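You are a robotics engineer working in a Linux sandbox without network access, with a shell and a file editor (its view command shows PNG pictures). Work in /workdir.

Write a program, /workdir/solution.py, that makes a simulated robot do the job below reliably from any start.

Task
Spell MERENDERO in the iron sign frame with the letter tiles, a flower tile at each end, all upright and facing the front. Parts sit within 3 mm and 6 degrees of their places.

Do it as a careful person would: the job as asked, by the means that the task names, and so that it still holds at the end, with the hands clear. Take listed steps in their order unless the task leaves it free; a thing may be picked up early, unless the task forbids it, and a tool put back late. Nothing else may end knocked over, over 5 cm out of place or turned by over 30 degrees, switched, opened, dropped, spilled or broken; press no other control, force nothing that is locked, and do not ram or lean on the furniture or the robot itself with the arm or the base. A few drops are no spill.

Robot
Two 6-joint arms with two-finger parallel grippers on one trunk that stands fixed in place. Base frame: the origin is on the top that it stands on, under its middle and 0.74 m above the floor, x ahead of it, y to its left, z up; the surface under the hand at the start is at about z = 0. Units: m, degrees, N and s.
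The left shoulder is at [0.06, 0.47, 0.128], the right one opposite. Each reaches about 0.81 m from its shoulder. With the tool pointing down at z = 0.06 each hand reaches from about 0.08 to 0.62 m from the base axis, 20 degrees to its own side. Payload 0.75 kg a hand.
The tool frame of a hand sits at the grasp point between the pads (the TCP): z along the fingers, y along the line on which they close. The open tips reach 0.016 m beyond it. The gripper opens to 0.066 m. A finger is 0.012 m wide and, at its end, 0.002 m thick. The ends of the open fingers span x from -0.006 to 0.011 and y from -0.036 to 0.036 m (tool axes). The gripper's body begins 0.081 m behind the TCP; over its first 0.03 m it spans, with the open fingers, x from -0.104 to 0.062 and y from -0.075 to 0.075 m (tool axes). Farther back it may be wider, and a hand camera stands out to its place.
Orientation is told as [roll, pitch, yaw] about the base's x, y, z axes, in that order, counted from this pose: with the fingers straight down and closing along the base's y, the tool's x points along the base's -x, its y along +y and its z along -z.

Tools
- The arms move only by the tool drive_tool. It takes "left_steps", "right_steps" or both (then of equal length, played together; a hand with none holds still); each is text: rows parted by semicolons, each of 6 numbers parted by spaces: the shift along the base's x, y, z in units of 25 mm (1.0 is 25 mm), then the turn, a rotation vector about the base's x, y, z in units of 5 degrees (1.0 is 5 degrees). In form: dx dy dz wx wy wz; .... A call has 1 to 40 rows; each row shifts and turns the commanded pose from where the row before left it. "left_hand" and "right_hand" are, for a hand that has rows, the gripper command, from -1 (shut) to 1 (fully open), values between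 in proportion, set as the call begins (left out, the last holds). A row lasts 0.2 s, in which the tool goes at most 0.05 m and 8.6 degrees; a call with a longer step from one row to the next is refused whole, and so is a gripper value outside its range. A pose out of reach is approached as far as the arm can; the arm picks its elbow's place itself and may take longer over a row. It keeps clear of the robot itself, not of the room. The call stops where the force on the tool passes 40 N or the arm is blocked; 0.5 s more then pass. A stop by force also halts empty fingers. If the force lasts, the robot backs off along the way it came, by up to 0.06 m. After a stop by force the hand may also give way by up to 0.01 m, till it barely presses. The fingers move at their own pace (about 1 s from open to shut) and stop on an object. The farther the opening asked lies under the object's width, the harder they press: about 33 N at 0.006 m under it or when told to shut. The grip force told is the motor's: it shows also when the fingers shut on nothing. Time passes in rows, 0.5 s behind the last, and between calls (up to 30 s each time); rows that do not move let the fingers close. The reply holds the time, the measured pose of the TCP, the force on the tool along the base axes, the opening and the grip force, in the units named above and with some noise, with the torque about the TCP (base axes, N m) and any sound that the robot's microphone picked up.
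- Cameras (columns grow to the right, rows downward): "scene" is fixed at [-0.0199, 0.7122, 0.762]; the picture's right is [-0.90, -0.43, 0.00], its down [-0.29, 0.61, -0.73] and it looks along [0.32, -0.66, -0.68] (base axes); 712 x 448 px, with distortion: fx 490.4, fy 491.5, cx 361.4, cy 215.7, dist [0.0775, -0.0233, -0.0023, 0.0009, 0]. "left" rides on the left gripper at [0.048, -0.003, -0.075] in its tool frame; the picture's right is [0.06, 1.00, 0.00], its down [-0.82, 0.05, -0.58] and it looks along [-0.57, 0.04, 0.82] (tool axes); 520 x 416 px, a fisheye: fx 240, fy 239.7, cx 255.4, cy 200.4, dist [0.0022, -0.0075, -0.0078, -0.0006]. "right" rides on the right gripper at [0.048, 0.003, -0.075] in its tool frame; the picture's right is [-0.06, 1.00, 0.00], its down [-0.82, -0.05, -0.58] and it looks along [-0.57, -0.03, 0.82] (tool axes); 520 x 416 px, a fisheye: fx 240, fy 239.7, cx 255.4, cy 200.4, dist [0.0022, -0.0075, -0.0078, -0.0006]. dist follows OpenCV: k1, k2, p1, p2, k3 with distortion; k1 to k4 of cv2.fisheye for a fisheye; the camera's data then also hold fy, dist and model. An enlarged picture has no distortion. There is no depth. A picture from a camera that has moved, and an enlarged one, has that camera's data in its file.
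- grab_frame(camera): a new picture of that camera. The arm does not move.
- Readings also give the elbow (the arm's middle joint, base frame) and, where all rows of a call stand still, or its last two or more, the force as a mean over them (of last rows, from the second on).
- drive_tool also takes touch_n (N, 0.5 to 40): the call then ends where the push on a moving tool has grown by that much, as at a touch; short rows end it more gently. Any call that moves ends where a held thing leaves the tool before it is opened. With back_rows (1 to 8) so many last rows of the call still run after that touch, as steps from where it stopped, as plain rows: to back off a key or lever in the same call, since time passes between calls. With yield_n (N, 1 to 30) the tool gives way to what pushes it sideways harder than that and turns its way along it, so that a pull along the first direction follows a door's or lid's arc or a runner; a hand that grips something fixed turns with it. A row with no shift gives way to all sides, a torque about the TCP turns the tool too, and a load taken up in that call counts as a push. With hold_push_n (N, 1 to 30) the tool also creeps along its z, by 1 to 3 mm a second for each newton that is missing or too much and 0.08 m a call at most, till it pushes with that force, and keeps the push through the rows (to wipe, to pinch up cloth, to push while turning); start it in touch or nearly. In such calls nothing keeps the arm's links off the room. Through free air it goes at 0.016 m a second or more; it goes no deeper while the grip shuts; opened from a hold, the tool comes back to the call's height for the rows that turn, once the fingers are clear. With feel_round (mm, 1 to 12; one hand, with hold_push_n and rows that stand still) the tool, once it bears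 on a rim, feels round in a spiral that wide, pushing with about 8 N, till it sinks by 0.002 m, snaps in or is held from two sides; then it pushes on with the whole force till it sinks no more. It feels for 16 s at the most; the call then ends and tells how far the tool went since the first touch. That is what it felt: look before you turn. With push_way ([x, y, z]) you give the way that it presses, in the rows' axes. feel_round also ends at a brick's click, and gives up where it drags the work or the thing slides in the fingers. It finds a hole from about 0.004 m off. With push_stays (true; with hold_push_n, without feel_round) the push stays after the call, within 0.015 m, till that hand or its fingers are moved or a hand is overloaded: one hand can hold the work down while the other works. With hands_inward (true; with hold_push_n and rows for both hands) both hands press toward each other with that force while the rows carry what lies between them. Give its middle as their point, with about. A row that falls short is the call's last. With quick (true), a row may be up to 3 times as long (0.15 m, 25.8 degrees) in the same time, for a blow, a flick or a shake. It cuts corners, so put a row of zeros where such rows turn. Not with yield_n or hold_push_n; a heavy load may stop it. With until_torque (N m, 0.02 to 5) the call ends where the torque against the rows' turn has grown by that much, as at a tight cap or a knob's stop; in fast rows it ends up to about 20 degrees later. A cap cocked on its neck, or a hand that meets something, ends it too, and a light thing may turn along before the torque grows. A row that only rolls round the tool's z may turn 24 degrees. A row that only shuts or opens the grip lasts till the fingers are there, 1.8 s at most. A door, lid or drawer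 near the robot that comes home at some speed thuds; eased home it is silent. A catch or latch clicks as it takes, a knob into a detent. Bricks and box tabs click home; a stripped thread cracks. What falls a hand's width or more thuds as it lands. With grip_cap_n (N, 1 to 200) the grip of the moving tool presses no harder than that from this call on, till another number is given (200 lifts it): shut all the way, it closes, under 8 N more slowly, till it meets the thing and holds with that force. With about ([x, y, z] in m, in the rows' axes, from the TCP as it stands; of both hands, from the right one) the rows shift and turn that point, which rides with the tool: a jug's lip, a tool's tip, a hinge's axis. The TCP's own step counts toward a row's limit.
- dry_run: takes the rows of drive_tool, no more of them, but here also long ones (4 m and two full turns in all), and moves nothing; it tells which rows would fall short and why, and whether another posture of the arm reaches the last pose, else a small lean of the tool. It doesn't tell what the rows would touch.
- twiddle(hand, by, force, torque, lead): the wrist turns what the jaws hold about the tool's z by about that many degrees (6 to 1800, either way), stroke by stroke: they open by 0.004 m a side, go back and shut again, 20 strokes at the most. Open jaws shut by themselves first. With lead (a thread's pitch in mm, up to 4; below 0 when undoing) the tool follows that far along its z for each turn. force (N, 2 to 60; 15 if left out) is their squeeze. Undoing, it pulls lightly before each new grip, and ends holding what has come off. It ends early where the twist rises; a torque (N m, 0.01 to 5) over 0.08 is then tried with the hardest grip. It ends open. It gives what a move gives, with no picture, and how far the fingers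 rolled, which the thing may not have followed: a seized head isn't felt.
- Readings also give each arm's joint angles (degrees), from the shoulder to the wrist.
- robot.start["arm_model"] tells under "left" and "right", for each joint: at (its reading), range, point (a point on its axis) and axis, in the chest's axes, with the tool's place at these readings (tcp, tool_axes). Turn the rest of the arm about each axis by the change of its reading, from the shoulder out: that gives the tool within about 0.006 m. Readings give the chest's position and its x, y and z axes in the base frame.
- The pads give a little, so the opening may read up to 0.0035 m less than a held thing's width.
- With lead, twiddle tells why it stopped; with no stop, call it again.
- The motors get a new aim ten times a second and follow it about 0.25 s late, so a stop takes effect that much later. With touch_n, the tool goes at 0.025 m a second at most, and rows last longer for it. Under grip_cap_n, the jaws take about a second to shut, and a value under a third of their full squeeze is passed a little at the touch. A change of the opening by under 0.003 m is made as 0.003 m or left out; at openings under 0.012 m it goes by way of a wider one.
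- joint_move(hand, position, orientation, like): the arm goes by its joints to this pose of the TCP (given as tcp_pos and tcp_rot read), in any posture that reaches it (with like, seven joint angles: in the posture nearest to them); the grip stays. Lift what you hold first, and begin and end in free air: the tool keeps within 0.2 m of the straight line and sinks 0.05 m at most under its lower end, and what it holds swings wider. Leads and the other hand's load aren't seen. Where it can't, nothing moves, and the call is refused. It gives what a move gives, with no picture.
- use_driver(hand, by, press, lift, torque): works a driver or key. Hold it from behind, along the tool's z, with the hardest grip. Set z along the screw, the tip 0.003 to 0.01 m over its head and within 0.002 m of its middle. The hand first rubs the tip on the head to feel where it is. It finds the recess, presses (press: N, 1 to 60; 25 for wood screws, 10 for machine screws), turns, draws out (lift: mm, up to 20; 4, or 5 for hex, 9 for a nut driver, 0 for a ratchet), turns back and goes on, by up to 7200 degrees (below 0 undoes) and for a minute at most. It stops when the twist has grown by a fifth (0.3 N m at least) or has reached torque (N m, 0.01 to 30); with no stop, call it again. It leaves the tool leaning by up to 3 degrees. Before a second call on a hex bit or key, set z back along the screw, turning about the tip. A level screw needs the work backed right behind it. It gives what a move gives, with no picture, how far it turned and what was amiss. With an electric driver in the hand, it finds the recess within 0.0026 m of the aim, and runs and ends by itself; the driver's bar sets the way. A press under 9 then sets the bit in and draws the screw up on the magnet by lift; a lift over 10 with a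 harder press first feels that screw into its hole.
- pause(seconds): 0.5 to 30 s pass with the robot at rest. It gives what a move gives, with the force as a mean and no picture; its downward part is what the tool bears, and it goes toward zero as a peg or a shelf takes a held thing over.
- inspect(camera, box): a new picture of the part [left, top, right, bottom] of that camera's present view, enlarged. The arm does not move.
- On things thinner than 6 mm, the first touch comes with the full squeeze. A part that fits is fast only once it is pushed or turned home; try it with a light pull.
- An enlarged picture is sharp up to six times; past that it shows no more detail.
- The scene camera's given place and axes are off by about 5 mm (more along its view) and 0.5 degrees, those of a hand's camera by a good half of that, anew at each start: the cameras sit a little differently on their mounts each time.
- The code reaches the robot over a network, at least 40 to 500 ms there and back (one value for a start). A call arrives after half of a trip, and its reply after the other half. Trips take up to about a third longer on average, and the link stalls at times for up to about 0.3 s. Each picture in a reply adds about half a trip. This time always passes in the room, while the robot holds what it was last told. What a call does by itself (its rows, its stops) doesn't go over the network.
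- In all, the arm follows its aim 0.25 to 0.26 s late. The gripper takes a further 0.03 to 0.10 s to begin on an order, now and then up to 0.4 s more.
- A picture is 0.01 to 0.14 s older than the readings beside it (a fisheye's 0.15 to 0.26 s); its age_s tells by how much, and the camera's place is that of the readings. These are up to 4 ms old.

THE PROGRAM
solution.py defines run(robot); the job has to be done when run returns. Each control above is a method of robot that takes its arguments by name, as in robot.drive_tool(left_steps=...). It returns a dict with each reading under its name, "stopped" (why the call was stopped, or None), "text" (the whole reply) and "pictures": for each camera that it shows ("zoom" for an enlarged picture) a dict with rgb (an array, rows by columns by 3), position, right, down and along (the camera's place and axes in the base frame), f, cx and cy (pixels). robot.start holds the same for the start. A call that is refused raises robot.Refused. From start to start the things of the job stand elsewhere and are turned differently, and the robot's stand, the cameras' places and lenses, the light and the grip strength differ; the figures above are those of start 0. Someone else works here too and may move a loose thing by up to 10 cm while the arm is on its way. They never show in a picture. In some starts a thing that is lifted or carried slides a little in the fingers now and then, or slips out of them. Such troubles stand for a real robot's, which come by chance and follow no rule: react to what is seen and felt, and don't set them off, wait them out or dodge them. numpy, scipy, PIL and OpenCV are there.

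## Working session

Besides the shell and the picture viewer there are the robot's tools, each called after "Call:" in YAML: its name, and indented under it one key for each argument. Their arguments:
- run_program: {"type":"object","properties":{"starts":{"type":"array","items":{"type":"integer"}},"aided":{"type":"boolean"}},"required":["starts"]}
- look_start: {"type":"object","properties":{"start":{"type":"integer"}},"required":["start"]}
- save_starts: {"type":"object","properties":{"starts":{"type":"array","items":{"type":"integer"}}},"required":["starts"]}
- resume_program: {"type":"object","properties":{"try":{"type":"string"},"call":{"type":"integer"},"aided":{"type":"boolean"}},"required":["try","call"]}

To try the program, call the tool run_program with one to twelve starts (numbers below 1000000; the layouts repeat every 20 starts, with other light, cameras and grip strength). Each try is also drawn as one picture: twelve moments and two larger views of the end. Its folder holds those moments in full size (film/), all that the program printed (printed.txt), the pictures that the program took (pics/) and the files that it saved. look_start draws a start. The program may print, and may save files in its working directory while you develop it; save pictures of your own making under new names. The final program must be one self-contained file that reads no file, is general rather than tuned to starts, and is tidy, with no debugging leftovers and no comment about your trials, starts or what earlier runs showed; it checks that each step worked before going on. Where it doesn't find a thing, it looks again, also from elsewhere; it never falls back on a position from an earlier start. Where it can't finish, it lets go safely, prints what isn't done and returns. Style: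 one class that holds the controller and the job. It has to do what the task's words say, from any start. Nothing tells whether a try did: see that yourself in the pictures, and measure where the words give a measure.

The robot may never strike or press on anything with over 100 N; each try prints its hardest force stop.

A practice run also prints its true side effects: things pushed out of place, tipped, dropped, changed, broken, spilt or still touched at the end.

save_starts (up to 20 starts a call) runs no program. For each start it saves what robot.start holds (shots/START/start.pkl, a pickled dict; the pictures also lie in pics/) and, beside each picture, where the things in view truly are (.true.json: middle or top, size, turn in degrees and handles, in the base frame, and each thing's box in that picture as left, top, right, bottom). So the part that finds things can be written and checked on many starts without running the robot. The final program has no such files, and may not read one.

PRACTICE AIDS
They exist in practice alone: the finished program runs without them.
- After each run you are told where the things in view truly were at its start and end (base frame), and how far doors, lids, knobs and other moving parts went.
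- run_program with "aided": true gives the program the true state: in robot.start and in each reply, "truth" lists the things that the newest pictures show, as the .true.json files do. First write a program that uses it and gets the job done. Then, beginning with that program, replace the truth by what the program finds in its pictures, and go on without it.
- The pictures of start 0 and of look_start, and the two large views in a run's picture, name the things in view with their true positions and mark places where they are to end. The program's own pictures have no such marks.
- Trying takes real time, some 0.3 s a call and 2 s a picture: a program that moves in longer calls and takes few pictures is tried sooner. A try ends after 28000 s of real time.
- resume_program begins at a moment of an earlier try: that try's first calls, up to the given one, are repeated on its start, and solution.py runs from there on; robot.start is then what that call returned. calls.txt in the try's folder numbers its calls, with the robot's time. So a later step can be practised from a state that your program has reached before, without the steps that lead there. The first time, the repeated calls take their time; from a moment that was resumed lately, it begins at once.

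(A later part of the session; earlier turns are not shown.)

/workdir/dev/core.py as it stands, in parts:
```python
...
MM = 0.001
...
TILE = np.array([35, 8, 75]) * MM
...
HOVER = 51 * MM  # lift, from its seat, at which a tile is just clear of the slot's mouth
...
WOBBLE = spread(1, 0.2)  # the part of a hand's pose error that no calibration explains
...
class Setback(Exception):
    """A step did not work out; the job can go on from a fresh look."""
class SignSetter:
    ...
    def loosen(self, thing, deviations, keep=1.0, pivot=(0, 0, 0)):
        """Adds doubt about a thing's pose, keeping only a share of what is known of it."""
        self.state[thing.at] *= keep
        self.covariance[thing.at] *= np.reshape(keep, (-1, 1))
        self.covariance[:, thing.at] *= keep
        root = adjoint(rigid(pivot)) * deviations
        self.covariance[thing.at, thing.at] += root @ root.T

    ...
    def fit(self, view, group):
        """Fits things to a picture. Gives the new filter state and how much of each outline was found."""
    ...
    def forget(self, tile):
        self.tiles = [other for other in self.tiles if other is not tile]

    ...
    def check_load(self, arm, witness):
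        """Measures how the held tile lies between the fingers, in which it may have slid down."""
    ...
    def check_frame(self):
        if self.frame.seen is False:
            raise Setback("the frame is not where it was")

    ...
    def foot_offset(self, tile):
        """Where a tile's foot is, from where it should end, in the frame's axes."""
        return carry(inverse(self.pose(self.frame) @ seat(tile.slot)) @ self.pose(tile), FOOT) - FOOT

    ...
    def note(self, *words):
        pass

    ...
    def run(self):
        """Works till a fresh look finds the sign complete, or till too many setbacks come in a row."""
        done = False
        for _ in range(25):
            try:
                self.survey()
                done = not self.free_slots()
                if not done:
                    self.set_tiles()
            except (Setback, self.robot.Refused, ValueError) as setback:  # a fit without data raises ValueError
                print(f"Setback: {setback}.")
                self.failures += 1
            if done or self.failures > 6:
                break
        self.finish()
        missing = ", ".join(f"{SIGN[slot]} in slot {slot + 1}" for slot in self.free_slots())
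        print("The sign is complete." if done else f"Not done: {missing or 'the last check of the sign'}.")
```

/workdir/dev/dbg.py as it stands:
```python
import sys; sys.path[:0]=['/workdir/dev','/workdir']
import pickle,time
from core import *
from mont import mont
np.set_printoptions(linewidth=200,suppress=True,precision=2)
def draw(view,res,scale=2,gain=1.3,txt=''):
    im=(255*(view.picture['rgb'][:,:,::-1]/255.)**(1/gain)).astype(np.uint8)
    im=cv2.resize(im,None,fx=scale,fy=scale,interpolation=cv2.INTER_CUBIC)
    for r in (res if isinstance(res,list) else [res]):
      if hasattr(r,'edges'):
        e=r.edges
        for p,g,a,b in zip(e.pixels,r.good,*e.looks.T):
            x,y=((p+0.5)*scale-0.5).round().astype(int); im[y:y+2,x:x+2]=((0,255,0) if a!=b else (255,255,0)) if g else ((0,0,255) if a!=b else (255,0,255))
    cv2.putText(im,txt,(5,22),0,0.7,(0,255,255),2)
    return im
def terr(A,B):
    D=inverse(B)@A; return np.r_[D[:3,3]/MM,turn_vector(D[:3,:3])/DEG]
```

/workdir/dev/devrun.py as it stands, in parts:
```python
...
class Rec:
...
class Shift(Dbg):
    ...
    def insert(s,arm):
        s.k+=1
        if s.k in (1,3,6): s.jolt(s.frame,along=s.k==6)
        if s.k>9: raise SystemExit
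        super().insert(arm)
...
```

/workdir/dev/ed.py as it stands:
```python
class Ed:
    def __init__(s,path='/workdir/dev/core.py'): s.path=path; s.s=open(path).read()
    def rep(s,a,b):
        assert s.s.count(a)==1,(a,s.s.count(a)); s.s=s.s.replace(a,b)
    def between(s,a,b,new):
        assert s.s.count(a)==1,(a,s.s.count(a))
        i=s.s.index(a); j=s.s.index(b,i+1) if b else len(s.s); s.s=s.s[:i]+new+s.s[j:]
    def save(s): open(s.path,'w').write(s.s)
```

View /workdir/pics/a.png

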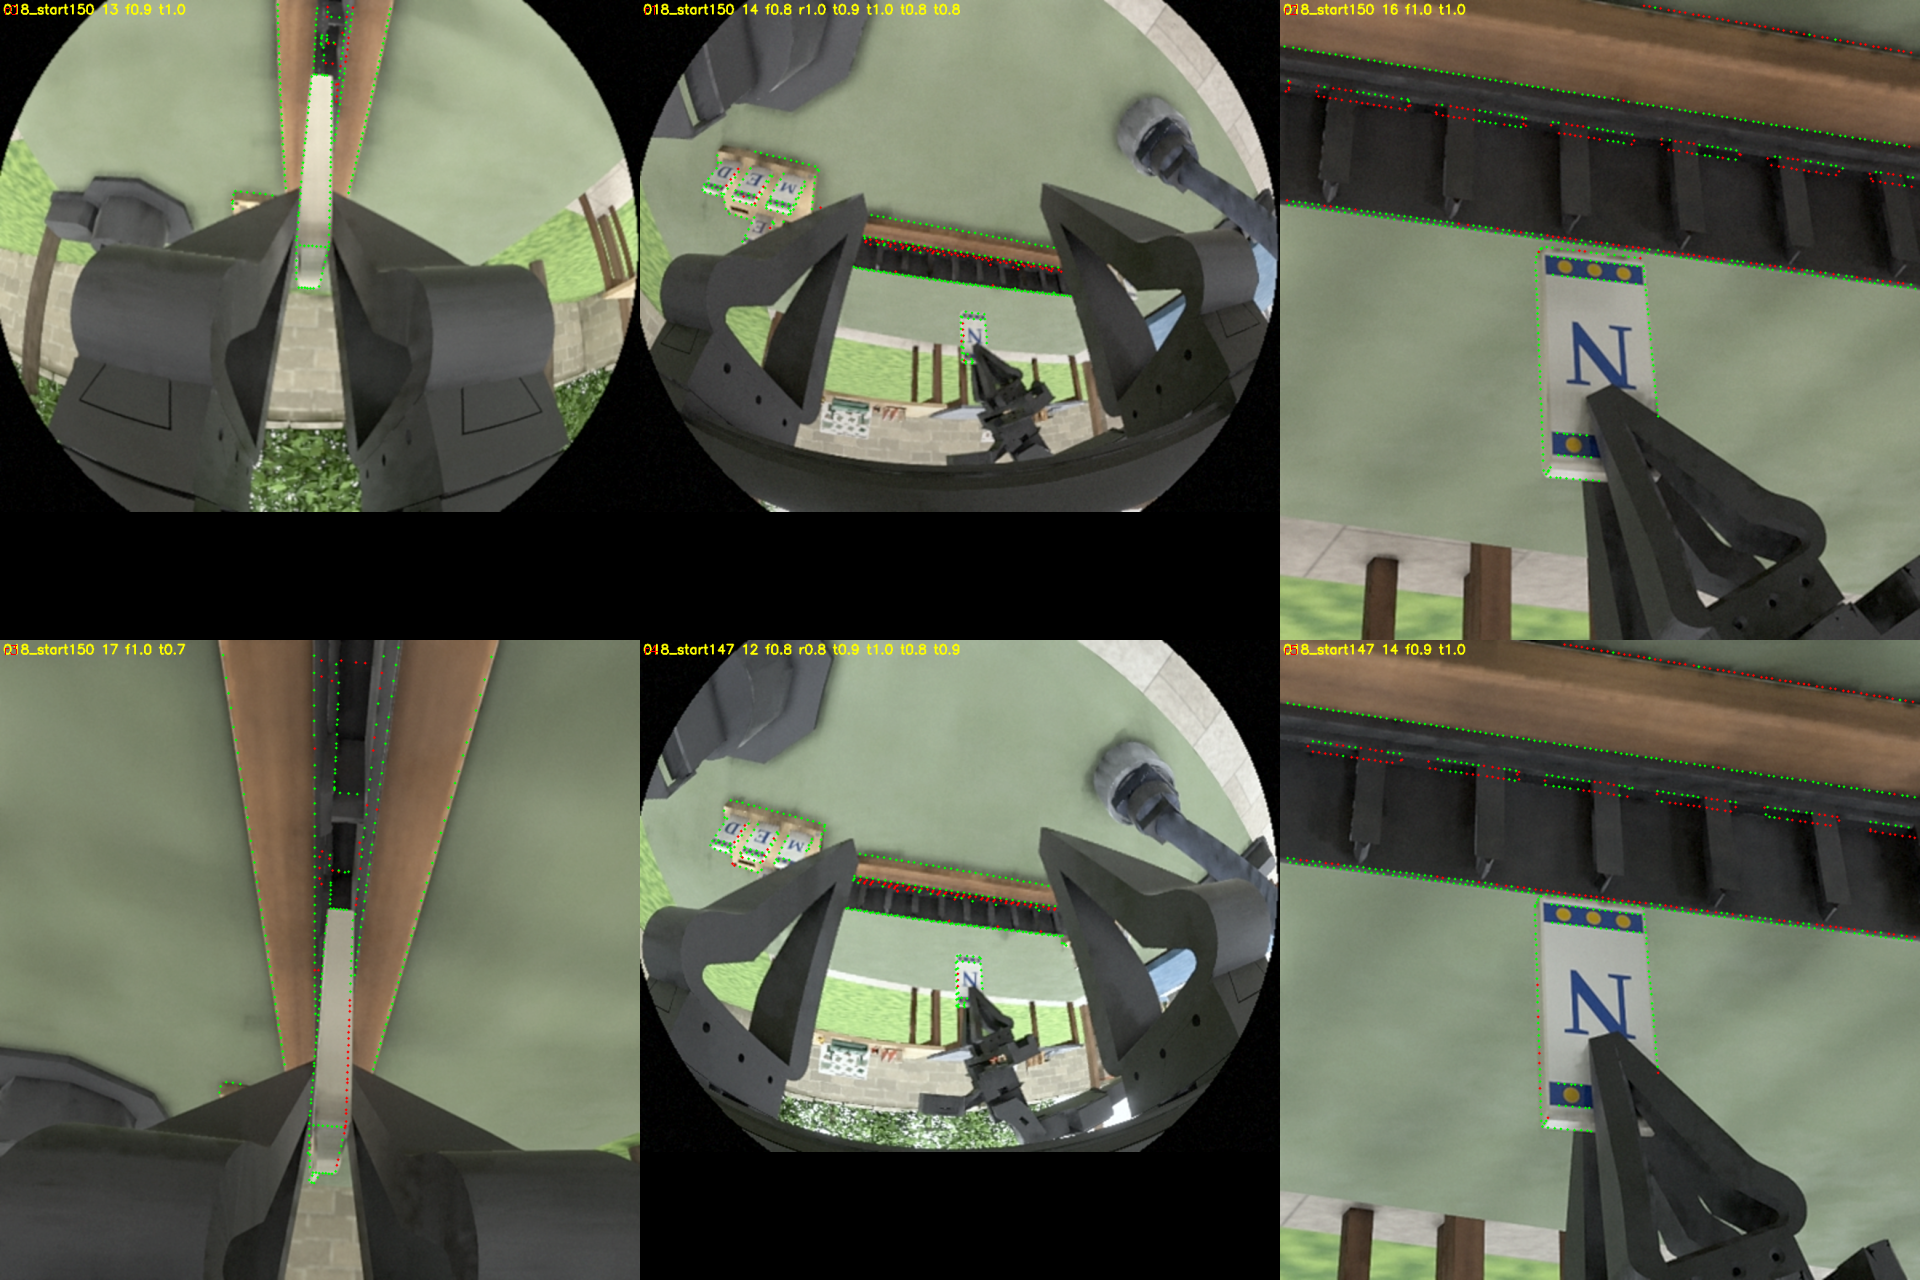

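```bash
cd /workdir/dev; cat > e16.py <<'E'
from ed import Ed
e=Ed()
e.rep('''        """Takes in a picture. Each thing's `seen` then tells if it was there, or is None if it was out of
        view; `confirmed` tells that its ends were in place too."""
''','''        """Takes in a picture. Each thing's `seen` then tells if it was there, or is None if it was out of
        view; `ends` is the share of its ends that was in place, and `confirmed` tells that both are good."""
''')
e.rep('''            self.loosen(view.eye.parent or view.eye, 3 * WOBBLE)
            result = max(result, self.fit(view, group), key=lambda entry: entry.total)
''','''            mount = view.eye.parent or view.eye
            self.loosen(mount, 3 * WOBBLE)
            second = self.fit(view, group)
            if second.total > result.total and np.linalg.norm((second.state - self.state)[mount.at][:3]) < 8 * MM:
                result = second
''')
e.rep('''            thing.seen = bool(found > 0.5) if count >= 10 else None
            thing.match, thing.ends = found, ends  # dev
''','''            thing.seen, thing.ends = (bool(found > 0.5) if count >= 10 else None), ends
            thing.match = found  # dev
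''')
e.rep('''        if not tile.seen:
            raise Setback("a tile is not where it was")
''','''        if not tile.seen:
            if tile.parent is None or self.failures > 1:
                self.forget(tile)
            raise Setback("a tile is not where it was")
''')
e.rep('''    def check_frame(self):
        if self.frame.seen is False:
''','''    def check_frame(self, least_ends=0.0):
        if self.frame.seen is False or self.frame.ends < least_ends:
''')
e.rep('''        self.note('frame', self.frame.seen, round(self.frame.match, 2), round(self.frame.ends, 2))
        self.check_frame()
        self.check_load(arm, witness)
''','''        self.note('frame', self.frame.seen, round(self.frame.match, 2), round(self.frame.ends, 2))
        self.check_frame(0.3 if self.failures < 2 else 0.0)  # a shift along the frame shows only at its ends
        self.check_load(arm, witness)
''')
e.rep('''        self.check_frame()
        for _ in range(2):
''','''        self.check_frame()
        if self.foot_offset(tile)[2] > HOVER + 15 * MM:
            raise Setback("something is in the way of a tile")
        for _ in range(2):
''')
e.rep('''            if cost == np.inf:
                return
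''','''            if cost == np.inf:
                self.failures += 1
                return
''')
e.save()
E
python3 e16.py; cd ..; grep -h "hover" runs/01[4-8]_*/notes.txt | sed 's/.*hover \[//; s/\].*//' | awk '{print $3}' | sort -n | awk '{a[NR]=$1} END{print NR, a[1],a[int(NR*.01)],a[int(NR/2)],a[int(NR*.99)],a[NR-2],a[NR-1],a[NR]}';  grep -h " frame True" runs/01[4-6]_*/notes.txt runs/018_start{1001,141,161}/notes.txt | awk '{print $5}' | sort -n | head -12 | tr '\n' ' '
```

```text
254 39.65 41.62 50.2 75.35 75.49 75.58 75.61
0.33 0.33 0.33 0.4 0.42 0.43 0.43 0.5 0.57 0.57 0.57 0.58 
```

```bash
cd /workdir; grep "hover" runs/01[4-8]_*/notes.txt | sed 's/\[ */[/' | awk '{s=$0; sub(/.*hover \[/,"",s); sub(/\].*/,"",s); split(s,a," "); if (a[3]<45 || a[3]>57) print substr($0,1,150)}'
```

```text
runs/014_start101/notes.txt:c54/20 hover [0.23 -2.76 43.49] 0.99 TRUE-est [8.67 1.67 0.23] tilt 1 rel [0.74 0.69 0.02] esttilt [-0.07  0.82]
runs/014_start105/notes.txt:c67/23 hover [-2.09 -2.63 44.96] 1.0 TRUE-est [-3.15  6.41 -0.72] tilt 0 rel [ 0.01  0.2  -0.46] esttilt [0.04 0.3 ]
runs/014_start113/notes.txt:c67/23 hover [-0.71 -1.56 44.57] 0.96 TRUE-est [-2.97  2.57 -1.36] tilt 1 rel [-0.35  0.1  -1.07] esttilt [0.48 0.41]
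runs/014_start113/notes.txt:c149/47 hover [0.42 -1.96 43.18] 0.85 TRUE-est [-2.29  1.   -1.08] tilt 1 rel [ 0.55  1.   -0.68] esttilt [0.25 0.3 ]
runs/018_start1001/notes.txt:c51/19 hover [0.33  0.26 64.97] 0.97 TRUE-est [ 7.08  2.29 -0.31] tilt 1 rel [-0.13  0.22 -0.46] esttilt [ 0.27 -1.1 ]
runs/018_start1001/notes.txt:c157/51 hover [-0.48 -1.37 59.54] 0.95 TRUE-est [7.06 1.98 0.05] tilt 1 rel [ 0.03  0.58 -0.03] esttilt [ 0.34 -0.36]
runs/018_start144/notes.txt:c236/73 hover [-0.85 -1.73 75.17] 0.71 TRUE-est [-4.39  2.04 -0.37] tilt 0 rel [40.34 -0.59 -0.67] esttilt [ 0.87 -0.38]
runs/018_start144/notes.txt:c241/75 hover [1.31 -2.34 75.61] 0.8 TRUE-est [-4.93  2.3   0.21] tilt 1 rel [39.88 -0.49 -0.1 ] esttilt [ 1.63 -0.16]
runs/018_start144/notes.txt:c246/77 hover [3.34 -0.85 75.49] 0.76 TRUE-est [-5.2   2.43 -0.65] tilt 1 rel [39.82 -0.62 -0.97] esttilt [ 1.66 -0.67]
runs/018_start144/notes.txt:c253/79 hover [2.65 -1.53 75.32] 0.84 TRUE-est [-5.31  2.69 -0.5 ] tilt 1 rel [39.79 -0.28 -0.81] esttilt [ 0.63 -0.49]
runs/018_start144/notes.txt:c260/81 hover [4.92 -0.5  75.35] 0.75 TRUE-est [-5.92  1.79 -0.51] tilt 2 rel [39.34 -0.91 -0.82] esttilt [ 2.11 -0.42]
runs/018_start144/notes.txt:c267/83 hover [5.17 -1.01 75.06] 0.82 TRUE-est [-5.61  2.3  -0.23] tilt 1 rel [39.57 -0.29 -0.54] esttilt [ 1.38 -0.58]
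runs/018_start144/notes.txt:c274/85 hover [4.24  0.28 75.1 ] 0.78 TRUE-est [-5.52  1.19 -0.27] tilt 0 rel [39.69 -1.28 -0.58] esttilt [ 1.4  -0.15]
runs/018_start144/notes.txt:c281/87 hover [6.9   1.61 75.58] 0.75 TRUE-est [-5.47  1.19 -0.7 ] tilt 2 rel [39.19 -1.42 -1.02] esttilt [ 3.24 -0.07]
runs/018_start144/notes.txt:c480/155 hover [-1.8  -1.41 41.62] 0.96 TRUE-est [-3.84  3.48 -0.18] tilt 1 rel [ 0.79  0.56 -0.1 ] esttilt [ 2.2  -0.19]
runs/018_start146/notes.txt:c338/110 hover [-4.69  0.15 39.65] 0.95 TRUE-est [-5.59 -5.4  10.97] tilt 0 rel [-25.23   1.1   10.87] esttilt [ 1.73 -0.1
```

```bash
cd /workdir/dev; python3 - <<'E'
from ed import Ed
e=Ed()
e.rep('''        if self.foot_offset(tile)[2] > HOVER + 15 * MM:
            raise Setback("something is in the way of a tile")''','''        if self.foot_offset(tile)[2] > TILE[2] - 4 * MM:
            raise Setback("a slot seems to be taken")''')
e.save()
E
cat > ../solution.py <<'E'
import sys; sys.path.insert(0,'/workdir/dev')
from devrun import *
def run(robot):
    f=[t for t in robot.start['truth'] if 'frame' in t['name']]
    drop=not f or f[0]['centre'][0]<0.25
    R=Rec(robot); S=(Drop if drop else Shift)(R); S.every=1; S.limit=4; out=sys.stdout; sys.stdout=open('notes.txt','w',buffering=1)
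    try: S.run()
    except SystemExit: pass
    except Exception as e: traceback.print_exc(file=sys.stdout); print(repr(e),file=out)
    finally: R.save(); sys.stdout=out
    print(''.join(l for l in open('notes.txt') if l.startswith(('Setback','The sign','Not done','While','JOLT','DROP')) and 'slipped' not in l))
E
cp ../solution.py sol_test.py; python3 -c "import devrun"; rm -rf ../runs/00[1-9]_*/pics ../runs/01[0-3]_*/pics
```

```text
(no output)
```

Call:
run_program:
  starts: [150,144,146,147,168,172,122,125,154,159]
  aided: true

```text
start 150: the program ran to its end; ended at 436 s after 330 calls; force stops 0; side effects: sign tile is still touched; picture: runs/019_start150/film.png
truly, at the start (base frame, m): iron sign frame middle [0.324, -0.124, 0.036], turned -82.0 degrees; flower tile middle [0.36, 0.225, 0.042], turned -90.0 degrees; letter tile middle [0.26, -0.413, 0.042], turned -90.0 degrees; letter tile middle [0.26, 0.173, 0.042], turned -90.0 degrees; letter tile middle [0.36, 0.277, 0.042], turned -90.0 degrees; letter tile middle [0.36, -0.465, 0.042], turned -90.0 degrees; letter tile middle [0.26, 0.277, 0.042], turned -90.0 degrees; letter tile middle [0.26, -0.517, 0.042], turned -90.0 degrees; letter tile middle [0.26, -0.465, 0.042], turned -90.0 degrees; letter tile middle [0.36, -0.413, 0.042], turned -90.0 degrees; letter tile middle [0.26, 0.225, 0.042], turned -90.0 degrees; flower tile middle [0.36, 0.173, 0.042], turned -90.0 degrees
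truly, at the end (base frame, m): iron sign frame middle [0.324, -0.124, 0.036], turned -82.0 degrees; flower tile middle [0.297, 0.073, 0.066], turned -82.0 degrees; letter tile middle [0.302, 0.034, 0.066], turned -82.0 degrees; letter tile middle [0.308, -0.006, 0.066], turned -82.0 degrees; letter tile middle [0.314, -0.045, 0.066], turned -82.0 degrees; letter tile middle [0.36, -0.465, 0.042], turned -90.0 degrees; letter tile middle [0.324, -0.125, 0.066], turned -82.0 degrees; letter tile middle [0.259, -0.517, 0.065], turned -90.0 degrees; letter tile middle [0.319, -0.084, 0.066], turned -82.0 degrees; letter tile middle [0.36, -0.413, 0.042], turned -90.0 degrees; letter tile middle [0.26, 0.225, 0.042], turned -90.0 degrees; flower tile middle [0.36, 0.173, 0.042], turned -90.0 degrees
JOLT frame [12.  1. -0.] yaw -1
Setback: a tile does not enter its slot.
JOLT frame [-0. 25. -0.] yaw -5
Setback: the frame is not where it was.
JOLT frame [25.  0. -0.] yaw 0
Setback: a slot seems to be taken.

start 144: the program ran to its end; ended at 870 s after 465 calls; force stops 0; side effects: sign tile is still touched; picture: runs/019_start144/film.png
truly, at the start (base frame, m): iron sign frame middle [0.302, -0.116, 0.036], turned 36.0 degrees; flower tile middle [0.36, 0.275, 0.042], turned -90.0 degrees; letter tile middle [0.26, -0.363, 0.042], turned -90.0 degrees; letter tile middle [0.26, 0.223, 0.042], turned -90.0 degrees; letter tile middle [0.36, 0.327, 0.042], turned -90.0 degrees; letter tile middle [0.36, -0.415, 0.042], turned -90.0 degrees; letter tile middle [0.26, 0.327, 0.042], turned -90.0 degrees; letter tile middle [0.26, -0.467, 0.042], turned -90.0 degrees; letter tile middle [0.26, -0.415, 0.042], turned -90.0 degrees; letter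 tile middle [0.36, -0.363, 0.042], turned -90.0 degrees; letter tile middle [0.26, 0.275, 0.042], turned -90.0 degrees; flower tile middle [0.36, 0.223, 0.042], turned -90.0 degrees
truly, at the end (base frame, m): iron sign frame middle [0.302, -0.116, 0.036], turned 36.0 degrees; flower tile middle [0.139, -0.233, 0.066], turned 36.0 degrees; letter tile middle [0.26, -0.363, 0.042], turned -90.0 degrees; letter tile middle [0.367, -0.069, 0.066], turned 36.0 degrees; letter tile middle [0.237, -0.162, 0.066], turned 36.0 degrees; letter tile middle [0.36, -0.415, 0.042], turned -90.0 degrees; letter tile middle [0.26, 0.327, 0.042], turned -90.0 degrees; letter tile middle [0.262, -0.467, 0.067], turned -90.0 degrees; letter tile middle [0.26, -0.415, 0.042], turned -90.0 degrees; letter tile middle [0.4, -0.046, 0.066], turned 36.0 degrees; letter tile middle [0.432, -0.022, 0.066], turned 36.0 degrees; flower tile middle [0.464, 0.002, 0.066], turned 36.0 degrees
JOLT tile [ 9.  8. -0.] yaw -3
Setback: a tile is not where it was.
JOLT frame [-25.  -1.  -0.] yaw -6
Setback: the frame is not where it was.
JOLT frame [ 22. -11.   0.] yaw 8
Setback: the frame is not where it was.
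JOLT frame [40.  0.  0.] yaw 0
Setback: the frame is not where it was.

start 146: the program ran to its end; ended at 721 s after 460 calls; force stops 0; side effects: sign tile is still touched; picture: runs/019_start146/film.png
truly, at the start (base frame, m): iron sign frame middle [0.298, -0.16, 0.036], turned -16.0 degrees; flower tile middle [0.36, 0.275, 0.042], turned -90.0 degrees; letter tile middle [0.26, -0.363, 0.042], turned -90.0 degrees; letter tile middle [0.26, 0.223, 0.042], turned -90.0 degrees; letter tile middle [0.36, 0.327, 0.042], turned -90.0 degrees; letter tile middle [0.36, -0.415, 0.042], turned -90.0 degrees; letter tile middle [0.26, 0.327, 0.042], turned -90.0 degrees; letter tile middle [0.26, -0.467, 0.042], turned -90.0 degrees; letter tile middle [0.26, -0.415, 0.042], turned -90.0 degrees; letter tile middle [0.36, -0.363, 0.042], turned -90.0 degrees; letter tile middle [0.26, 0.275, 0.042], turned -90.0 degrees; flower tile middle [0.36, 0.223, 0.042], turned -90.0 degrees
truly, at the end (base frame, m): iron sign frame middle [0.298, -0.16, 0.036], turned -16.0 degrees; flower tile middle [0.49, -0.214, 0.066], turned -16.0 degrees; letter tile middle [0.26, -0.363, 0.042], turned -90.0 degrees; letter tile middle [0.375, -0.181, 0.066], turned -16.0 degrees; letter tile middle [0.413, -0.193, 0.066], turned -16.0 degrees; letter tile middle [0.36, -0.415, 0.042], turned -90.0 degrees; letter tile middle [0.157, 0.018, 0.061], turned -92.0 degrees; letter tile middle [0.336, -0.171, 0.066], turned -16.0 degrees; letter tile middle [0.26, -0.415, 0.042], turned -90.0 degrees; letter tile middle [0.36, -0.363, 0.042], turned -90.0 degrees; letter tile middle [0.452, -0.203, 0.066], turned -16.0 degrees; flower tile middle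 [0.105, -0.106, 0.066], turned -16.0 degrees
JOLT frame [ 20. -15.  -0.] yaw 3
Setback: the frame is not where it was.
JOLT tile [ 30. -27.   0.] yaw -2
Setback: a tile is not where it was.
JOLT frame [13. 21.  0.] yaw -6
Setback: the frame is not where it was.
JOLT frame [-25.  -0.  -0.] yaw 0
Setback: the frame is not where it was.

start 147: the program ran to its end; ended at 460 s after 318 calls; force stops 0; side effects: sign tile is still touched; picture: runs/019_start147/film.png
truly, at the start (base frame, m): iron sign frame middle [0.285, -0.077, 0.036], turned -80.0 degrees; flower tile middle [0.36, 0.275, 0.042], turned -90.0 degrees; letter tile middle [0.26, -0.363, 0.042], turned -90.0 degrees; letter tile middle [0.26, 0.223, 0.042], turned -90.0 degrees; letter tile middle [0.36, 0.327, 0.042], turned -90.0 degrees; letter tile middle [0.36, -0.415, 0.042], turned -90.0 degrees; letter tile middle [0.26, 0.327, 0.042], turned -90.0 degrees; letter tile middle [0.26, -0.467, 0.042], turned -90.0 degrees; letter tile middle [0.26, -0.415, 0.042], turned -90.0 degrees; letter tile middle [0.36, -0.363, 0.042], turned -90.0 degrees; letter tile middle [0.26, 0.275, 0.042], turned -90.0 degrees; flower tile middle [0.36, 0.223, 0.042], turned -90.0 degrees
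truly, at the end (base frame, m): iron sign frame middle [0.285, -0.077, 0.036], turned -80.0 degrees; flower tile middle [0.36, 0.275, 0.042], turned -90.0 degrees; letter tile middle [0.257, 0.081, 0.066], turned -80.0 degrees; letter tile middle [0.264, 0.042, 0.066], turned -80.0 degrees; letter tile middle [0.271, 0.002, 0.066], turned -80.0 degrees; letter tile middle [0.278, -0.037, 0.066], turned -80.0 degrees; letter tile middle [0.285, -0.077, 0.066], turned -80.0 degrees; letter tile middle [0.257, -0.467, 0.067], turned -90.0 degrees; letter tile middle [0.299, -0.155, 0.066], turned -80.0 degrees; letter tile middle [0.36, -0.363, 0.042], turned -90.0 degrees; letter tile middle [0.26, 0.275, 0.042], turned -90.0 degrees; flower tile middle [0.36, 0.223, 0.042], turned -90.0 degrees
JOLT frame [24.  6. -0.] yaw -1
Setback: a tile does not enter its slot.
JOLT frame [-43.  55.   0.] yaw -0
Setback: the frame is not where it was.
JOLT frame [-25.   0.   0.] yaw 0
Setback: the frame is not where it was.

start 168: the program ran to its end; ended at 485 s after 335 calls; force stops 0; side effects: sign tile is still touched; picture: runs/019_start168/film.png
truly, at the start (base frame, m): iron sign frame middle [0.289, -0.077, 0.036], turned -83.0 degrees; flower tile middle [0.36, 0.275, 0.042], turned -90.0 degrees; letter tile middle [0.26, -0.363, 0.042], turned -90.0 degrees; letter tile middle [0.26, 0.223, 0.042], turned -90.0 degrees; letter tile middle [0.36, 0.327, 0.042], turned -90.0 degrees; letter tile middle [0.36, -0.415, 0.042], turned -90.0 degrees; letter tile middle [0.26, 0.327, 0.042], turned -90.0 degrees; letter tile middle [0.26, -0.467, 0.042], turned -90.0 degrees; letter tile middle [0.26, -0.415, 0.042], turned -90.0 degrees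; letter tile middle [0.36, -0.363, 0.042], turned -90.0 degrees; letter tile middle [0.26, 0.275, 0.042], turned -90.0 degrees; flower tile middle [0.36, 0.223, 0.042], turned -90.0 degrees
truly, at the end (base frame, m): iron sign frame middle [0.289, -0.077, 0.036], turned -83.0 degrees; flower tile middle [0.359, 0.275, 0.066], turned -90.0 degrees; letter tile middle [0.271, 0.082, 0.066], turned -83.0 degrees; letter tile middle [0.276, 0.042, 0.066], turned -83.0 degrees; letter tile middle [0.28, 0.003, 0.066], turned -83.0 degrees; letter tile middle [0.36, -0.415, 0.042], turned -90.0 degrees; letter tile middle [0.289, -0.077, 0.066], turned -84.0 degrees; letter tile middle [0.294, -0.117, 0.066], turned -83.0 degrees; letter tile middle [0.285, -0.037, 0.066], turned -83.0 degrees; letter tile middle [0.36, -0.363, 0.042], turned -90.0 degrees; letter tile middle [0.26, 0.275, 0.042], turned -90.0 degrees; flower tile middle [0.36, 0.223, 0.042], turned -90.0 degrees
JOLT frame [-92.  39.   0.] yaw -2
Setback: the frame is not where it was.
JOLT frame [89. 46.  0.] yaw -5
Setback: the frame is not where it was.
JOLT frame [100.  -0.   0.] yaw 0
Setback: a tile does not enter its slot.

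start 172: the program ran to its end; ended at 712 s after 481 calls; force stops 0; side effects: none; picture: runs/019_start172/film.png
truly, at the start (base frame, m): iron sign frame middle [0.204, -0.111, 0.036], turned -86.0 degrees; flower tile middle [0.31, 0.225, 0.042], turned -90.0 degrees; letter tile middle [0.21, -0.413, 0.042], turned -90.0 degrees; letter tile middle [0.21, 0.173, 0.042], turned -90.0 degrees; letter tile middle [0.31, 0.277, 0.042], turned -90.0 degrees; letter tile middle [0.31, -0.465, 0.042], turned -90.0 degrees; letter tile middle [0.21, 0.277, 0.042], turned -90.0 degrees; letter tile middle [0.21, -0.517, 0.042], turned -90.0 degrees; letter tile middle [0.21, -0.465, 0.042], turned -90.0 degrees; letter tile middle [0.31, -0.413, 0.042], turned -90.0 degrees; letter tile middle [0.21, 0.225, 0.042], turned -90.0 degrees; flower tile middle [0.31, 0.173, 0.042], turned -90.0 degrees
truly, at the end (base frame, m): iron sign frame middle [0.204, -0.111, 0.036], turned -86.0 degrees; flower tile middle [0.31, 0.225, 0.042], turned -90.0 degrees; letter tile middle [0.275, -0.419, 0.034], turned -165.0 degrees; letter tile middle [0.196, 0.009, 0.066], turned -86.0 degrees; letter tile middle [0.341, 0.243, 0.018], turned 180.0 degrees; letter tile middle [0.31, -0.465, 0.042], turned -90.0 degrees; letter tile middle [0.203, -0.112, 0.066], turned -86.0 degrees; letter tile middle [0.21, -0.517, 0.042], turned -90.0 degrees; letter tile middle [0.21, -0.465, 0.042], turned -90.0 degrees; letter tile middle [0.31, -0.413, 0.042], turned -90.0 degrees; letter tile middle [0.21, 0.225, 0.042], turned -90.0 degrees; flower tile middle [0.217, -0.311, 0.066], turned -86.0 degrees
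DROP N at [0.21 0.28 0.08]
DROP M at [ 0.28 -0.34  0.21]
DROP R at [0.31 0.17 0.19]
DROP E at [0.21 0.18 0.09]

start 122: the program ran to its end; ended at 1248 s after 785 calls; force stops 0; side effects: none; picture: runs/019_start122/film.png
truly, at the start (base frame, m): iron sign frame middle [0.188, 0.015, 0.036], turned -103.0 degrees; flower tile middle [0.31, 0.375, 0.042], turned -90.0 degrees; letter tile middle [0.21, -0.263, 0.042], turned -90.0 degrees; letter tile middle [0.21, 0.323, 0.042], turned -90.0 degrees; letter tile middle [0.31, 0.427, 0.042], turned -90.0 degrees; letter tile middle [0.31, -0.315, 0.042], turned -90.0 degrees; letter tile middle [0.21, 0.427, 0.042], turned -90.0 degrees; letter tile middle [0.21, -0.367, 0.042], turned -90.0 degrees; letter tile middle [0.21, -0.315, 0.042], turned -90.0 degrees; letter tile middle [0.31, -0.263, 0.042], turned -90.0 degrees; letter tile middle [0.21, 0.375, 0.042], turned -90.0 degrees; flower tile middle [0.31, 0.323, 0.042], turned -90.0 degrees
truly, at the end (base frame, m): iron sign frame middle [0.188, 0.015, 0.036], turned -103.0 degrees; flower tile middle [0.142, -0.18, 0.066], turned 77.0 degrees; letter tile middle [0.255, -0.144, 0.004], turned 167.0 degrees; letter tile middle [0.21, 0.323, 0.042], turned -90.0 degrees; letter tile middle [0.31, 0.427, 0.042], turned -90.0 degrees; letter tile middle [0.313, -0.282, 0.034], turned -18.0 degrees; letter tile middle [0.21, 0.427, 0.042], turned -90.0 degrees; letter tile middle [0.21, -0.367, 0.042], turned -90.0 degrees; letter tile middle [0.21, -0.315, 0.042], turned -90.0 degrees; letter tile middle [0.303, -0.263, 0.041], turned -90.0 degrees; letter tile middle [0.152, -0.141, 0.066], turned -103.0 degrees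; flower tile middle [0.31, 0.323, 0.042], turned -90.0 degrees
DROP * at [ 0.28 -0.05  0.2 ]
Setback: a tile does not enter its slot.
DROP O at [ 0.15 -0.14  0.17]
DROP E at [ 0.33 -0.21  0.2 ]
DROP M at [ 0.24 -0.22  0.2 ]

start 125: the program ran to its end; ended at 1423 s after 822 calls; force stops 0; side effects: none; picture: runs/019_start125/film.png
truly, at the start (base frame, m): iron sign frame middle [0.239, -0.027, 0.036], turned 58.0 degrees; flower tile middle [0.31, 0.325, 0.042], turned -90.0 degrees; letter tile middle [0.21, -0.313, 0.042], turned -90.0 degrees; letter tile middle [0.21, 0.273, 0.042], turned -90.0 degrees; letter tile middle [0.31, 0.377, 0.042], turned -90.0 degrees; letter tile middle [0.31, -0.365, 0.042], turned -90.0 degrees; letter tile middle [0.21, 0.377, 0.042], turned -90.0 degrees; letter tile middle [0.21, -0.417, 0.042], turned -90.0 degrees; letter tile middle [0.21, -0.365, 0.042], turned -90.0 degrees; letter tile middle [0.31, -0.313, 0.042], turned -90.0 degrees; letter tile middle [0.21, 0.325, 0.042], turned -90.0 degrees; flower tile middle [0.31, 0.273, 0.042], turned -90.0 degrees
truly, at the end (base frame, m): iron sign frame middle [0.239, -0.027, 0.036], turned 58.0 degrees; flower tile middle [0.132, -0.196, 0.066], turned 58.0 degrees; letter tile middle [0.21, -0.313, 0.042], turned -90.0 degrees; letter tile middle [0.282, 0.04, 0.066], turned 58.0 degrees; letter tile middle [0.304, 0.075, 0.066], turned 58.0 degrees; letter tile middle [0.31, -0.365, 0.042], turned -90.0 degrees; letter tile middle [0.239, -0.027, 0.066], turned 58.0 degrees; letter tile middle [0.26, 0.007, 0.066], turned 58.0 degrees; letter tile middle [0.21, -0.365, 0.042], turned -90.0 degrees; letter tile middle [0.31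, -0.313, 0.042], turned -90.0 degrees; letter tile middle [0.325, 0.108, 0.066], turned -122.0 degrees; flower tile middle [0.31, 0.273, 0.042], turned -90.0 degrees
DROP N at [0.25 0.29 0.21]
DROP D at [ 0.29 -0.06  0.2 ]
Setback: a tile is not where it was.
DROP R at [0.33 0.31 0.18]
DROP O at [0.22 0.32 0.18]

start 154: the program ran to its end; ended at 931 s after 539 calls; force stops 1, the hardest at 40 N; side effects: none; picture: runs/019_start154/film.png
truly, at the start (base frame, m): iron sign frame middle [0.168, -0.112, 0.036], turned -93.0 degrees; flower tile middle [0.31, 0.225, 0.042], turned -90.0 degrees; letter tile middle [0.21, -0.413, 0.042], turned -90.0 degrees; letter tile middle [0.21, 0.173, 0.042], turned -90.0 degrees; letter tile middle [0.31, 0.277, 0.042], turned -90.0 degrees; letter tile middle [0.31, -0.465, 0.042], turned -90.0 degrees; letter tile middle [0.21, 0.277, 0.042], turned -90.0 degrees; letter tile middle [0.21, -0.517, 0.042], turned -90.0 degrees; letter tile middle [0.21, -0.465, 0.042], turned -90.0 degrees; letter tile middle [0.31, -0.413, 0.042], turned -90.0 degrees; letter tile middle [0.21, 0.225, 0.042], turned -90.0 degrees; flower tile middle [0.31, 0.173, 0.042], turned -90.0 degrees
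truly, at the end (base frame, m): iron sign frame middle [0.168, -0.112, 0.036], turned -93.0 degrees; flower tile middle [0.31, 0.225, 0.042], turned -90.0 degrees; letter tile middle [0.228, -0.369, 0.012], turned -90.0 degrees; letter tile middle [0.174, 0.008, 0.066], turned -92.0 degrees; letter tile middle [0.172, -0.032, 0.066], turned -93.0 degrees; letter tile middle [0.31, -0.465, 0.042], turned -90.0 degrees; letter tile middle [0.168, -0.111, 0.066], turned -92.0 degrees; letter tile middle [0.21, -0.517, 0.042], turned -90.0 degrees; letter tile middle [0.21, -0.465, 0.042], turned -90.0 degrees; letter tile middle [0.31, -0.413, 0.042], turned -90.0 degrees; letter tile middle [0.21, 0.225, 0.042], turned -90.0 degrees; flower tile middle [0.31, 0.173, 0.042], turned -90.0 degrees
DROP N at [0.22 0.27 0.18]
DROP M at [ 0.21 -0.41  0.16]
Setback: the right arm stopped: stopped in row 4 (right hand): the force on the tool passed its limit at 40 N (the readings are from after the stop); the commanded pose is now the measured one.
DROP R at [ 0.17 -0.03  0.18]
DROP E at [0.21 0.17 0.12]

start 159: the program ran to its end; ended at 913 s after 617 calls; force stops 1, the hardest at 48 N; side effects: none; picture: runs/019_start159/film.png
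truly, at the start (base frame, m): iron sign frame middle [0.233, -0.161, 0.036], turned -87.0 degrees; flower tile middle [0.36, 0.175, 0.042], turned -90.0 degrees; letter tile middle [0.26, -0.463, 0.042], turned -90.0 degrees; letter tile middle [0.26, 0.123, 0.042], turned -90.0 degrees; letter tile middle [0.36, 0.227, 0.042], turned -90.0 degrees; letter tile middle [0.36, -0.515, 0.042], turned -90.0 degrees; letter tile middle [0.26, 0.227, 0.042], turned -90.0 degrees; letter tile middle [0.26, -0.567, 0.042], turned -90.0 degrees; letter tile middle [0.26, -0.515, 0.042], turned -90.0 degrees; letter tile middle [0.36, -0.463, 0.042], turned -90.0 degrees; letter tile middle [0.26, 0.175, 0.042], turned -90.0 degrees; flower tile middle [0.36, 0.123, 0.042], turned -90.0 degrees
truly, at the end (base frame, m): iron sign frame middle [0.233, -0.161, 0.036], turned -87.0 degrees; flower tile middle [0.36, 0.175, 0.042], turned -90.0 degrees; letter tile middle [0.349, -0.207, 0.004], turned 0.0 degrees; letter tile middle [0.238, -0.241, 0.066], turned -87.0 degrees; letter tile middle [0.229, -0.081, 0.066], turned -87.0 degrees; letter tile middle [0.36, -0.515, 0.042], turned -90.0 degrees; letter tile middle [0.305, 0.267, 0.014], turned -90.0 degrees; letter tile middle [0.26, -0.567, 0.042], turned -90.0 degrees; letter tile middle [0.26, -0.515, 0.042], turned -90.0 degrees; letter tile middle [0.36, -0.463, 0.042], turned -90.0 degrees; letter tile middle [0.26, 0.175, 0.042], turned -90.0 degrees; flower tile middle [0.36, 0.123, 0.042], turned -90.0 degrees
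DROP N at [0.26 0.23 0.08]
DROP R at [0.37 0.23 0.12]
Setback: the left arm stopped: stopped in row 4 (left hand): the force on the tool passed its limit at 48 N (the readings are from after the stop); the commanded pose is now the measured one.
DROP E at [0.26 0.12 0.12]
DROP M at [ 0.33 -0.15  0.2 ]
```

```bash
cd /workdir; for s in 154 159 172; do echo == $s; grep -v "^plan\|trials\|cost\|check\|witness\|margin\|^left\|^right\|sink\|hover\|frame True\|load True\|spot\|STOP\|slipped\|again\|down" runs/019_start$s/notes.txt | sed 's/ rel .*//; s/\[0. 0. 0. 0. 0. 0. 0.\]/-/' | cut -c1-125 | head -48; done
```

```text
== 154
c21/8 MOVE N 5 left [3] True 
DROP N at [0.22 0.27 0.18]
   TRUE stray [0.216, 0.266, 0.054] 0 -90.0
c70/26 stray 3 True 0.92 [217.96 264.3   53.33] [-0.04 -0.   -1.  ] 
c82/32 identify True 0.84 1.0 [0.51 0.35 0.49 0.93 0.42 0.36 0.35] [0.02 0.   1.  ] TRUE-est [-0.73 -1.95  0.74] tilt 0
c82/32 MOVE N 5 left [3] True 
c109/40 seated True 0.98 0.93 [-0.01  0.15  0.06] TRUE-est [-1.25  0.19  0.26] tilt 0
c109/40 MOVE M 1 right [4] False 
DROP M at [ 0.21 -0.41  0.16]
   TRUE stray [0.2, -0.42, 0.02] 90 -77.0
c163/60 stray 3 True 1.0 [ 197.02 -418.47   18.93] [-0.13 -0.99 -0.07] 
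c175/66 identify True 0.52 0.89 - [-0.16  0.99  0.02] TRUE-est [ 0.22  3.37 -1.6 ] tilt 90
c175/66 drag 1.2557746023235357 [0.03 0.04 0.  ] 
Setback: the right arm stopped: stopped in row 4 (right hand): the force on the tool passed its limit at 40 N (the readings a
c208/77 drag 1.2508158913016816 [0.03 0.04 0.  ] 
c227/85 stray 3 True 0.99 [ 224.65 -370.8    13.85] [-0.41  0.91 -0.02] 
c239/91 identify True 0.98 1.0 - [0.45 0.89 0.01] TRUE-est [-1.15  1.1  -0.37] tilt 90
c239/91 MOVE R 3 left [2] True 
DROP R at [ 0.17 -0.03  0.18]
   TRUE stray [0.172, -0.032, 0.066] 0 -93.0
c294/111 stray 3 True 0.71 [170.05 -33.34  74.83] [-0.29 -0.09 -0.95] 
c303/115 drag 0.026916581873216945 [0.03 0.04 0.  ] 
c322/123 stray 3 True 0.95 [ 224.85 -369.71   15.15] [-0.5  -0.87  0.07] 
c330/127 MOVE E 2 left [2] True 
DROP E at [0.21 0.17 0.12]
   TRUE stray [0.227, -0.37, 0.012] 90 -90.0
   TRUE stray [0.21, 0.174, 0.042] 0 -91.0
c384/147 stray 3 True 1.0 [ 224.72 -370.55   14.73] [-0.43 -0.9  -0.02] 
c396/153 identify True 0.98 1.0 - [-0.47  0.88  0.01] TRUE-est [-1.4   2.21 -0.9 ] tilt 90
c409/160 stray 3 True 0.91 [211.91 167.79  44.93] [-0.03 -0.   -1.  ] 
c422/166 identify True 0.97 1.0 [0.19 0.92 0.57 0.29 0.42 0.28 0.3 ] [0.01 0.   1.  ] TRUE-est [-2.1  -1.04 -0.05] tilt 0
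c482/196 drag 0.02801952560665779 [0.04 0.03 0.  ] 
c501/204 stray 3 True 0.97 [ 225.22 -370.72   12.78] [-0.46 -0.89 -0.02] 
c513/210 identify True 0.82 0.91 - [-0.46  0.89  0.02] TRUE-est [-1.71  2.61 -0.71] tilt 90
c513/210 MOVE E 2 left [33] True 
c539/218 seated True 0.74 1.0 [ 0.03  0.05 -0.31] TRUE-est [-1.74  0.77  0.43] tilt 0
c539/218 MOVE R 3 right [34] True 
== 159
c24/10 MOVE N 5 left [4] True 
DROP N at [0.26 0.23 0.08]
   TRUE stray [0.296, 0.222, 0.02] 90 -101.0
c74/28 stray 3 True 1.0 [299.47 223.13  22.28] [ 0.01 -1.   -0.07] 
c86/34 identify True 0.9 0.6 [0.55 0.27 0.53 0.95 0.48 0.37 0.44] [-0.01 -1.    0.05] TRUE-est [ 0.98 -3.21 -1.48] tilt 90
c86/34 drag 0.02754405566938672 [0.01 0.05 0.  ] 
c105/42 stray 3 True 0.91 [309.37 267.8   15.93] [-0.56  0.82 -0.08] 
c113/46 MOVE R 3 left [3] True 
DROP R at [0.37 0.23 0.12]
   TRUE stray [0.353, 0.228, 0.041] 14 -90.0
   TRUE stray [0.304, 0.266, 0.014] 90 -90.0
c164/64 stray 3 True 0.83 [304.21 266.67   2.85] [-0.01  1.   -0.  ] 
c176/70 identify True 0.92 0.85 - [-0.03  1.    0.03] TRUE-est [-0.52 -0.31  8.9 ] tilt 90
c188/77 stray 3 True 1.0 [357.31 228.31  42.47] [-0.03  0.22 -0.98] 
c200/83 identify True 0.98 1.0 [0.42 0.56 0.92 0.43 0.62 0.42 0.49] [0.02 0.23 0.97] TRUE-est [-0.25 -3.95 -0.31] tilt 14
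c200/83 drag 0.01716861542103229 [-0.01  0.05  0.  ] 
Setback: the left arm stopped: stopped in row 4 (left hand): the force on the tool passed its limit at 48 N (the readings are
   TRUE stray [0.305, 0.266, 0.014] 90 -90.0
c256/106 stray 3 True 0.95 [306.33 266.41  13.8 ] [ 0.57 -0.82  0.07] 
c268/112 identify True 0.8 0.5 [0.5  0.32 0.55 0.93 0.51 0.37 0.42] [ 0.57 -0.82  0.06] TRUE-est [ 0.65 -1.58 -0.34] tilt 90
c272/114 identify True 0.97 0.99 [0.56 0.33 0.54 0.95 0.47 0.39 0.44] [ 0.57 -0.82  0.06] TRUE-est [ 0.61 -1.8  -0.26] tilt 9
c272/114 MOVE R 3 left [3] True 
c298/122 seated True 1.0 1.0 [0.31 0.29 0.19] TRUE-est [-0.12 -2.36  0.16] tilt 0
c298/122 drag 0.015901938682677013 [-0.01  0.05  0.  ] 
c317/130 stray 3 True 1.0 [308.77 266.28  15.32] [-0.57 -0.82 -0.  ] 
c329/136 identify True 1.0 0.99 [ 0.55  0.29  0.52  0.92  0.44 -0.61 -0.57] [ 0.57 -0.82 -0.01] TRUE-est [ 0.42 -3.68 -0.64] 
c329/136 MOVE E 2 left [2] True 
DROP E at [0.26 0.12 0.12]
   TRUE stray [0.26, 0.108, 0.033] 71 -90.0
c384/156 stray 3 True 1.0 [262.85 108.22  34.05] [-0.95 -0.05  0.31] 
c398/162 identify True 0.97 0.89 [0.25 0.89 0.61 0.31 0.53 0.33 0.34] [-0.95 -0.04  0.31] TRUE-est [ 0.02 -2.76 -1.19] tilt 7
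c398/162 drag 0.015534564274563067 [-0.02  0.04  0.  ] 
c417/170 stray 3 True 1.0 [307.99 266.97  15.54] [-0.56  0.83  0.06] 
c429/176 identify True 0.79 0.41 [0.57 0.3  0.52 0.96 0.49 0.4  0.43] [ 0.56 -0.83  0.04] TRUE-est [ 0.1  -2.68  0.05] tilt 9
c433/178 identify True 0.9 0.84 [0.57 0.3  0.52 0.96 0.49 0.4  0.43] [ 0.56 -0.83  0.03] TRUE-est [ 0.14 -2.81  0.02] tilt 90
c433/178 MOVE E 7 left [6] True 
c477/192 seated True 0.99 0.98 [0.05 0.16 0.25] TRUE-est [ 0.31 -1.5  -0.  ] tilt 0
c477/192 MOVE M 1 right [34] True 
DROP M at [ 0.33 -0.15  0.2 ]
   TRUE stray [0.311, -0.24, 0.004] 90 0.0
c535/214 stray 3 True 1.0 [ 312.44 -239.96    6.78] [-0.05 -0.99  0.09] 
c547/220 identify True 1.0 1.0 - [-0.  1.  0.] TRUE-est [-0.31 -2.11 -0.06] tilt 90
c547/220 drag 0.021144787268215344 [0.04 0.03 0.  ] 
c566/228 stray 3 True 1.0 [ 349.95 -208.5     4.39] [ 0.05 -1.   -0.02] 
c578/234 identify True 1.0 1.0 - [-0.    1.   -0.01] TRUE-est [-0.74 -2.08 -0.14] tilt 90
c578/234 drag 0.01575651821027771 [-0.01  0.05  0.  ] 
c597/242 stray 3 True 0.97 [309.04 264.01   6.54] [-0.14 -0.99  0.01] 
c609/248 identify True 0.97 0.94 - [ 0.13 -0.99  0.  ] TRUE-est [-2.4  -3.88  6.67] tilt 90
== 172
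c24/10 MOVE N 5 left [3] True 
DROP N at [0.21 0.28 0.08]
   TRUE stray [0.21, 0.277, 0.042] 0 -90.0
c74/28 stray 3 True 1.0 [207.65 281.15  42.85] [ 0.03  0.01 -1.  ] 
c86/34 identify True 1.0 1.0 - [0.01 0.01 1.  ] TRUE-est [3.89 2.2  0.28] tilt 0
c90/36 identify True 1.0 1.0 [0.54 0.36 0.6  0.93 0.47 0.4  0.52] [0.01 0.01 1.  ] TRUE-est [3.99 2.38 0.28] tilt 0
c90/36 MOVE N 5 left [3] True 
c117/44 seated True 0.99 0.98 [ 0.03  0.11 -0.45] TRUE-est [ 4.03 -2.63  0.77] tilt 0
c117/44 MOVE M 1 right [34] True 
DROP M at [ 0.28 -0.34  0.21]
   TRUE stray [0.275, -0.419, 0.034] 90 -165.0
c171/64 stray 3 True 1.0 [ 280.37 -414.6    33.54] [-1.   -0.01 -0.01] 
c183/70 identify True 0.77 1.0 - [1.   0.01 0.01] TRUE-est [ 4.47 -6.03 -0.5 ] tilt 90
c187/72 identify True 0.71 0.79 - [1.   0.   0.01] TRUE-est [ 4.44 -6.05 -0.41] tilt 90
c191/74 identify True 0.84 0.97 - [-1.   -0.    0.01] TRUE-est [ 4.43 -5.99 -0.41] tilt 90
c191/74 MOVE R 3 left [2] True 
DROP R at [0.31 0.17 0.19]
   TRUE stray [0.341, 0.243, 0.018] 90 180.0
   TRUE stray [0.303, 0.174, 0.041] 14 -90.0
c259/100 stray 3 True 0.96 [339.38 249.13  17.64] [-1.    0.01 -0.  ] 
c271/106 identify True 1.0 1.0 - [-1.    0.01  0.  ] TRUE-est [5.54 2.74 0.42] tilt 90
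c275/108 identify True 1.0 1.0 - [-1.    0.01  0.  ] TRUE-est [5.43 1.74 0.1 ] tilt 90
c279/110 identify True 0.92 0.91 - [-1.  0. -0.] TRUE-est [ 5.49  1.58 -0.02] tilt 90
c291/117 stray 3 True 0.95 [299.65 176.21  41.29] [ 0.08 -0.17 -0.98] 
c305/123 identify True 0.87 0.5 - [-0.01  0.25  0.97] TRUE-est [ 5.07  0.76 -0.01] tilt 14
c309/125 identify True 1.0 1.0 [0.44 0.39 0.6  0.44 0.38 0.39 0.86] [-0.    0.25  0.97] TRUE-est [5.1  0.75 0.02] tilt 14
c309/125 MOVE * 10 left [2] False 
c330/131 stood True 1.0 1.0 TRUE-est [ 5.86 -1.19  0.51] tilt 0
c330/131 MOVE * 10 right [34] True 
c359/139 seated True 1.0 1.0 [ 0.02 -0.17 -0.19] TRUE-est [ 2.01 -4.85  0.51] tilt 0
c359/139 MOVE E 2 left [2] True 
DROP E at [0.21 0.18 0.09]
   TRUE stray [0.209, 0.158, 0.033] 69 -90.0
c417/161 stray 3 True 1.0 [207.57 161.39  33.63] [-0.93 -0.03 -0.36] 
c429/167 identify True 1.0 1.0 - [-0.93  0.03  0.35] TRUE-est [ 3.52  1.27 -0.33] tilt 69
c433/169 identify True 0.52 1.0 [0.21 0.86 0.55 0.26 0.5  0.34 0.27] [-0.94  0.03  0.35] TRUE-est [ 3.51  1.21 -0.4 ] tilt 69
c433/169 MOVE E 2 left [6] False 
c454/175 stood True 0.99 1.0 TRUE-est [ 5.75 -0.21  0.49] tilt 0
c454/175 MOVE E 2 left [2] True 
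c481/183 seated True 1.0 1.0 [-0.01 -0.08  0.16] TRUE-est [ 2.41 -0.14  0.16] tilt 0
c481/183 MOVE R 3 right [34] True 
```

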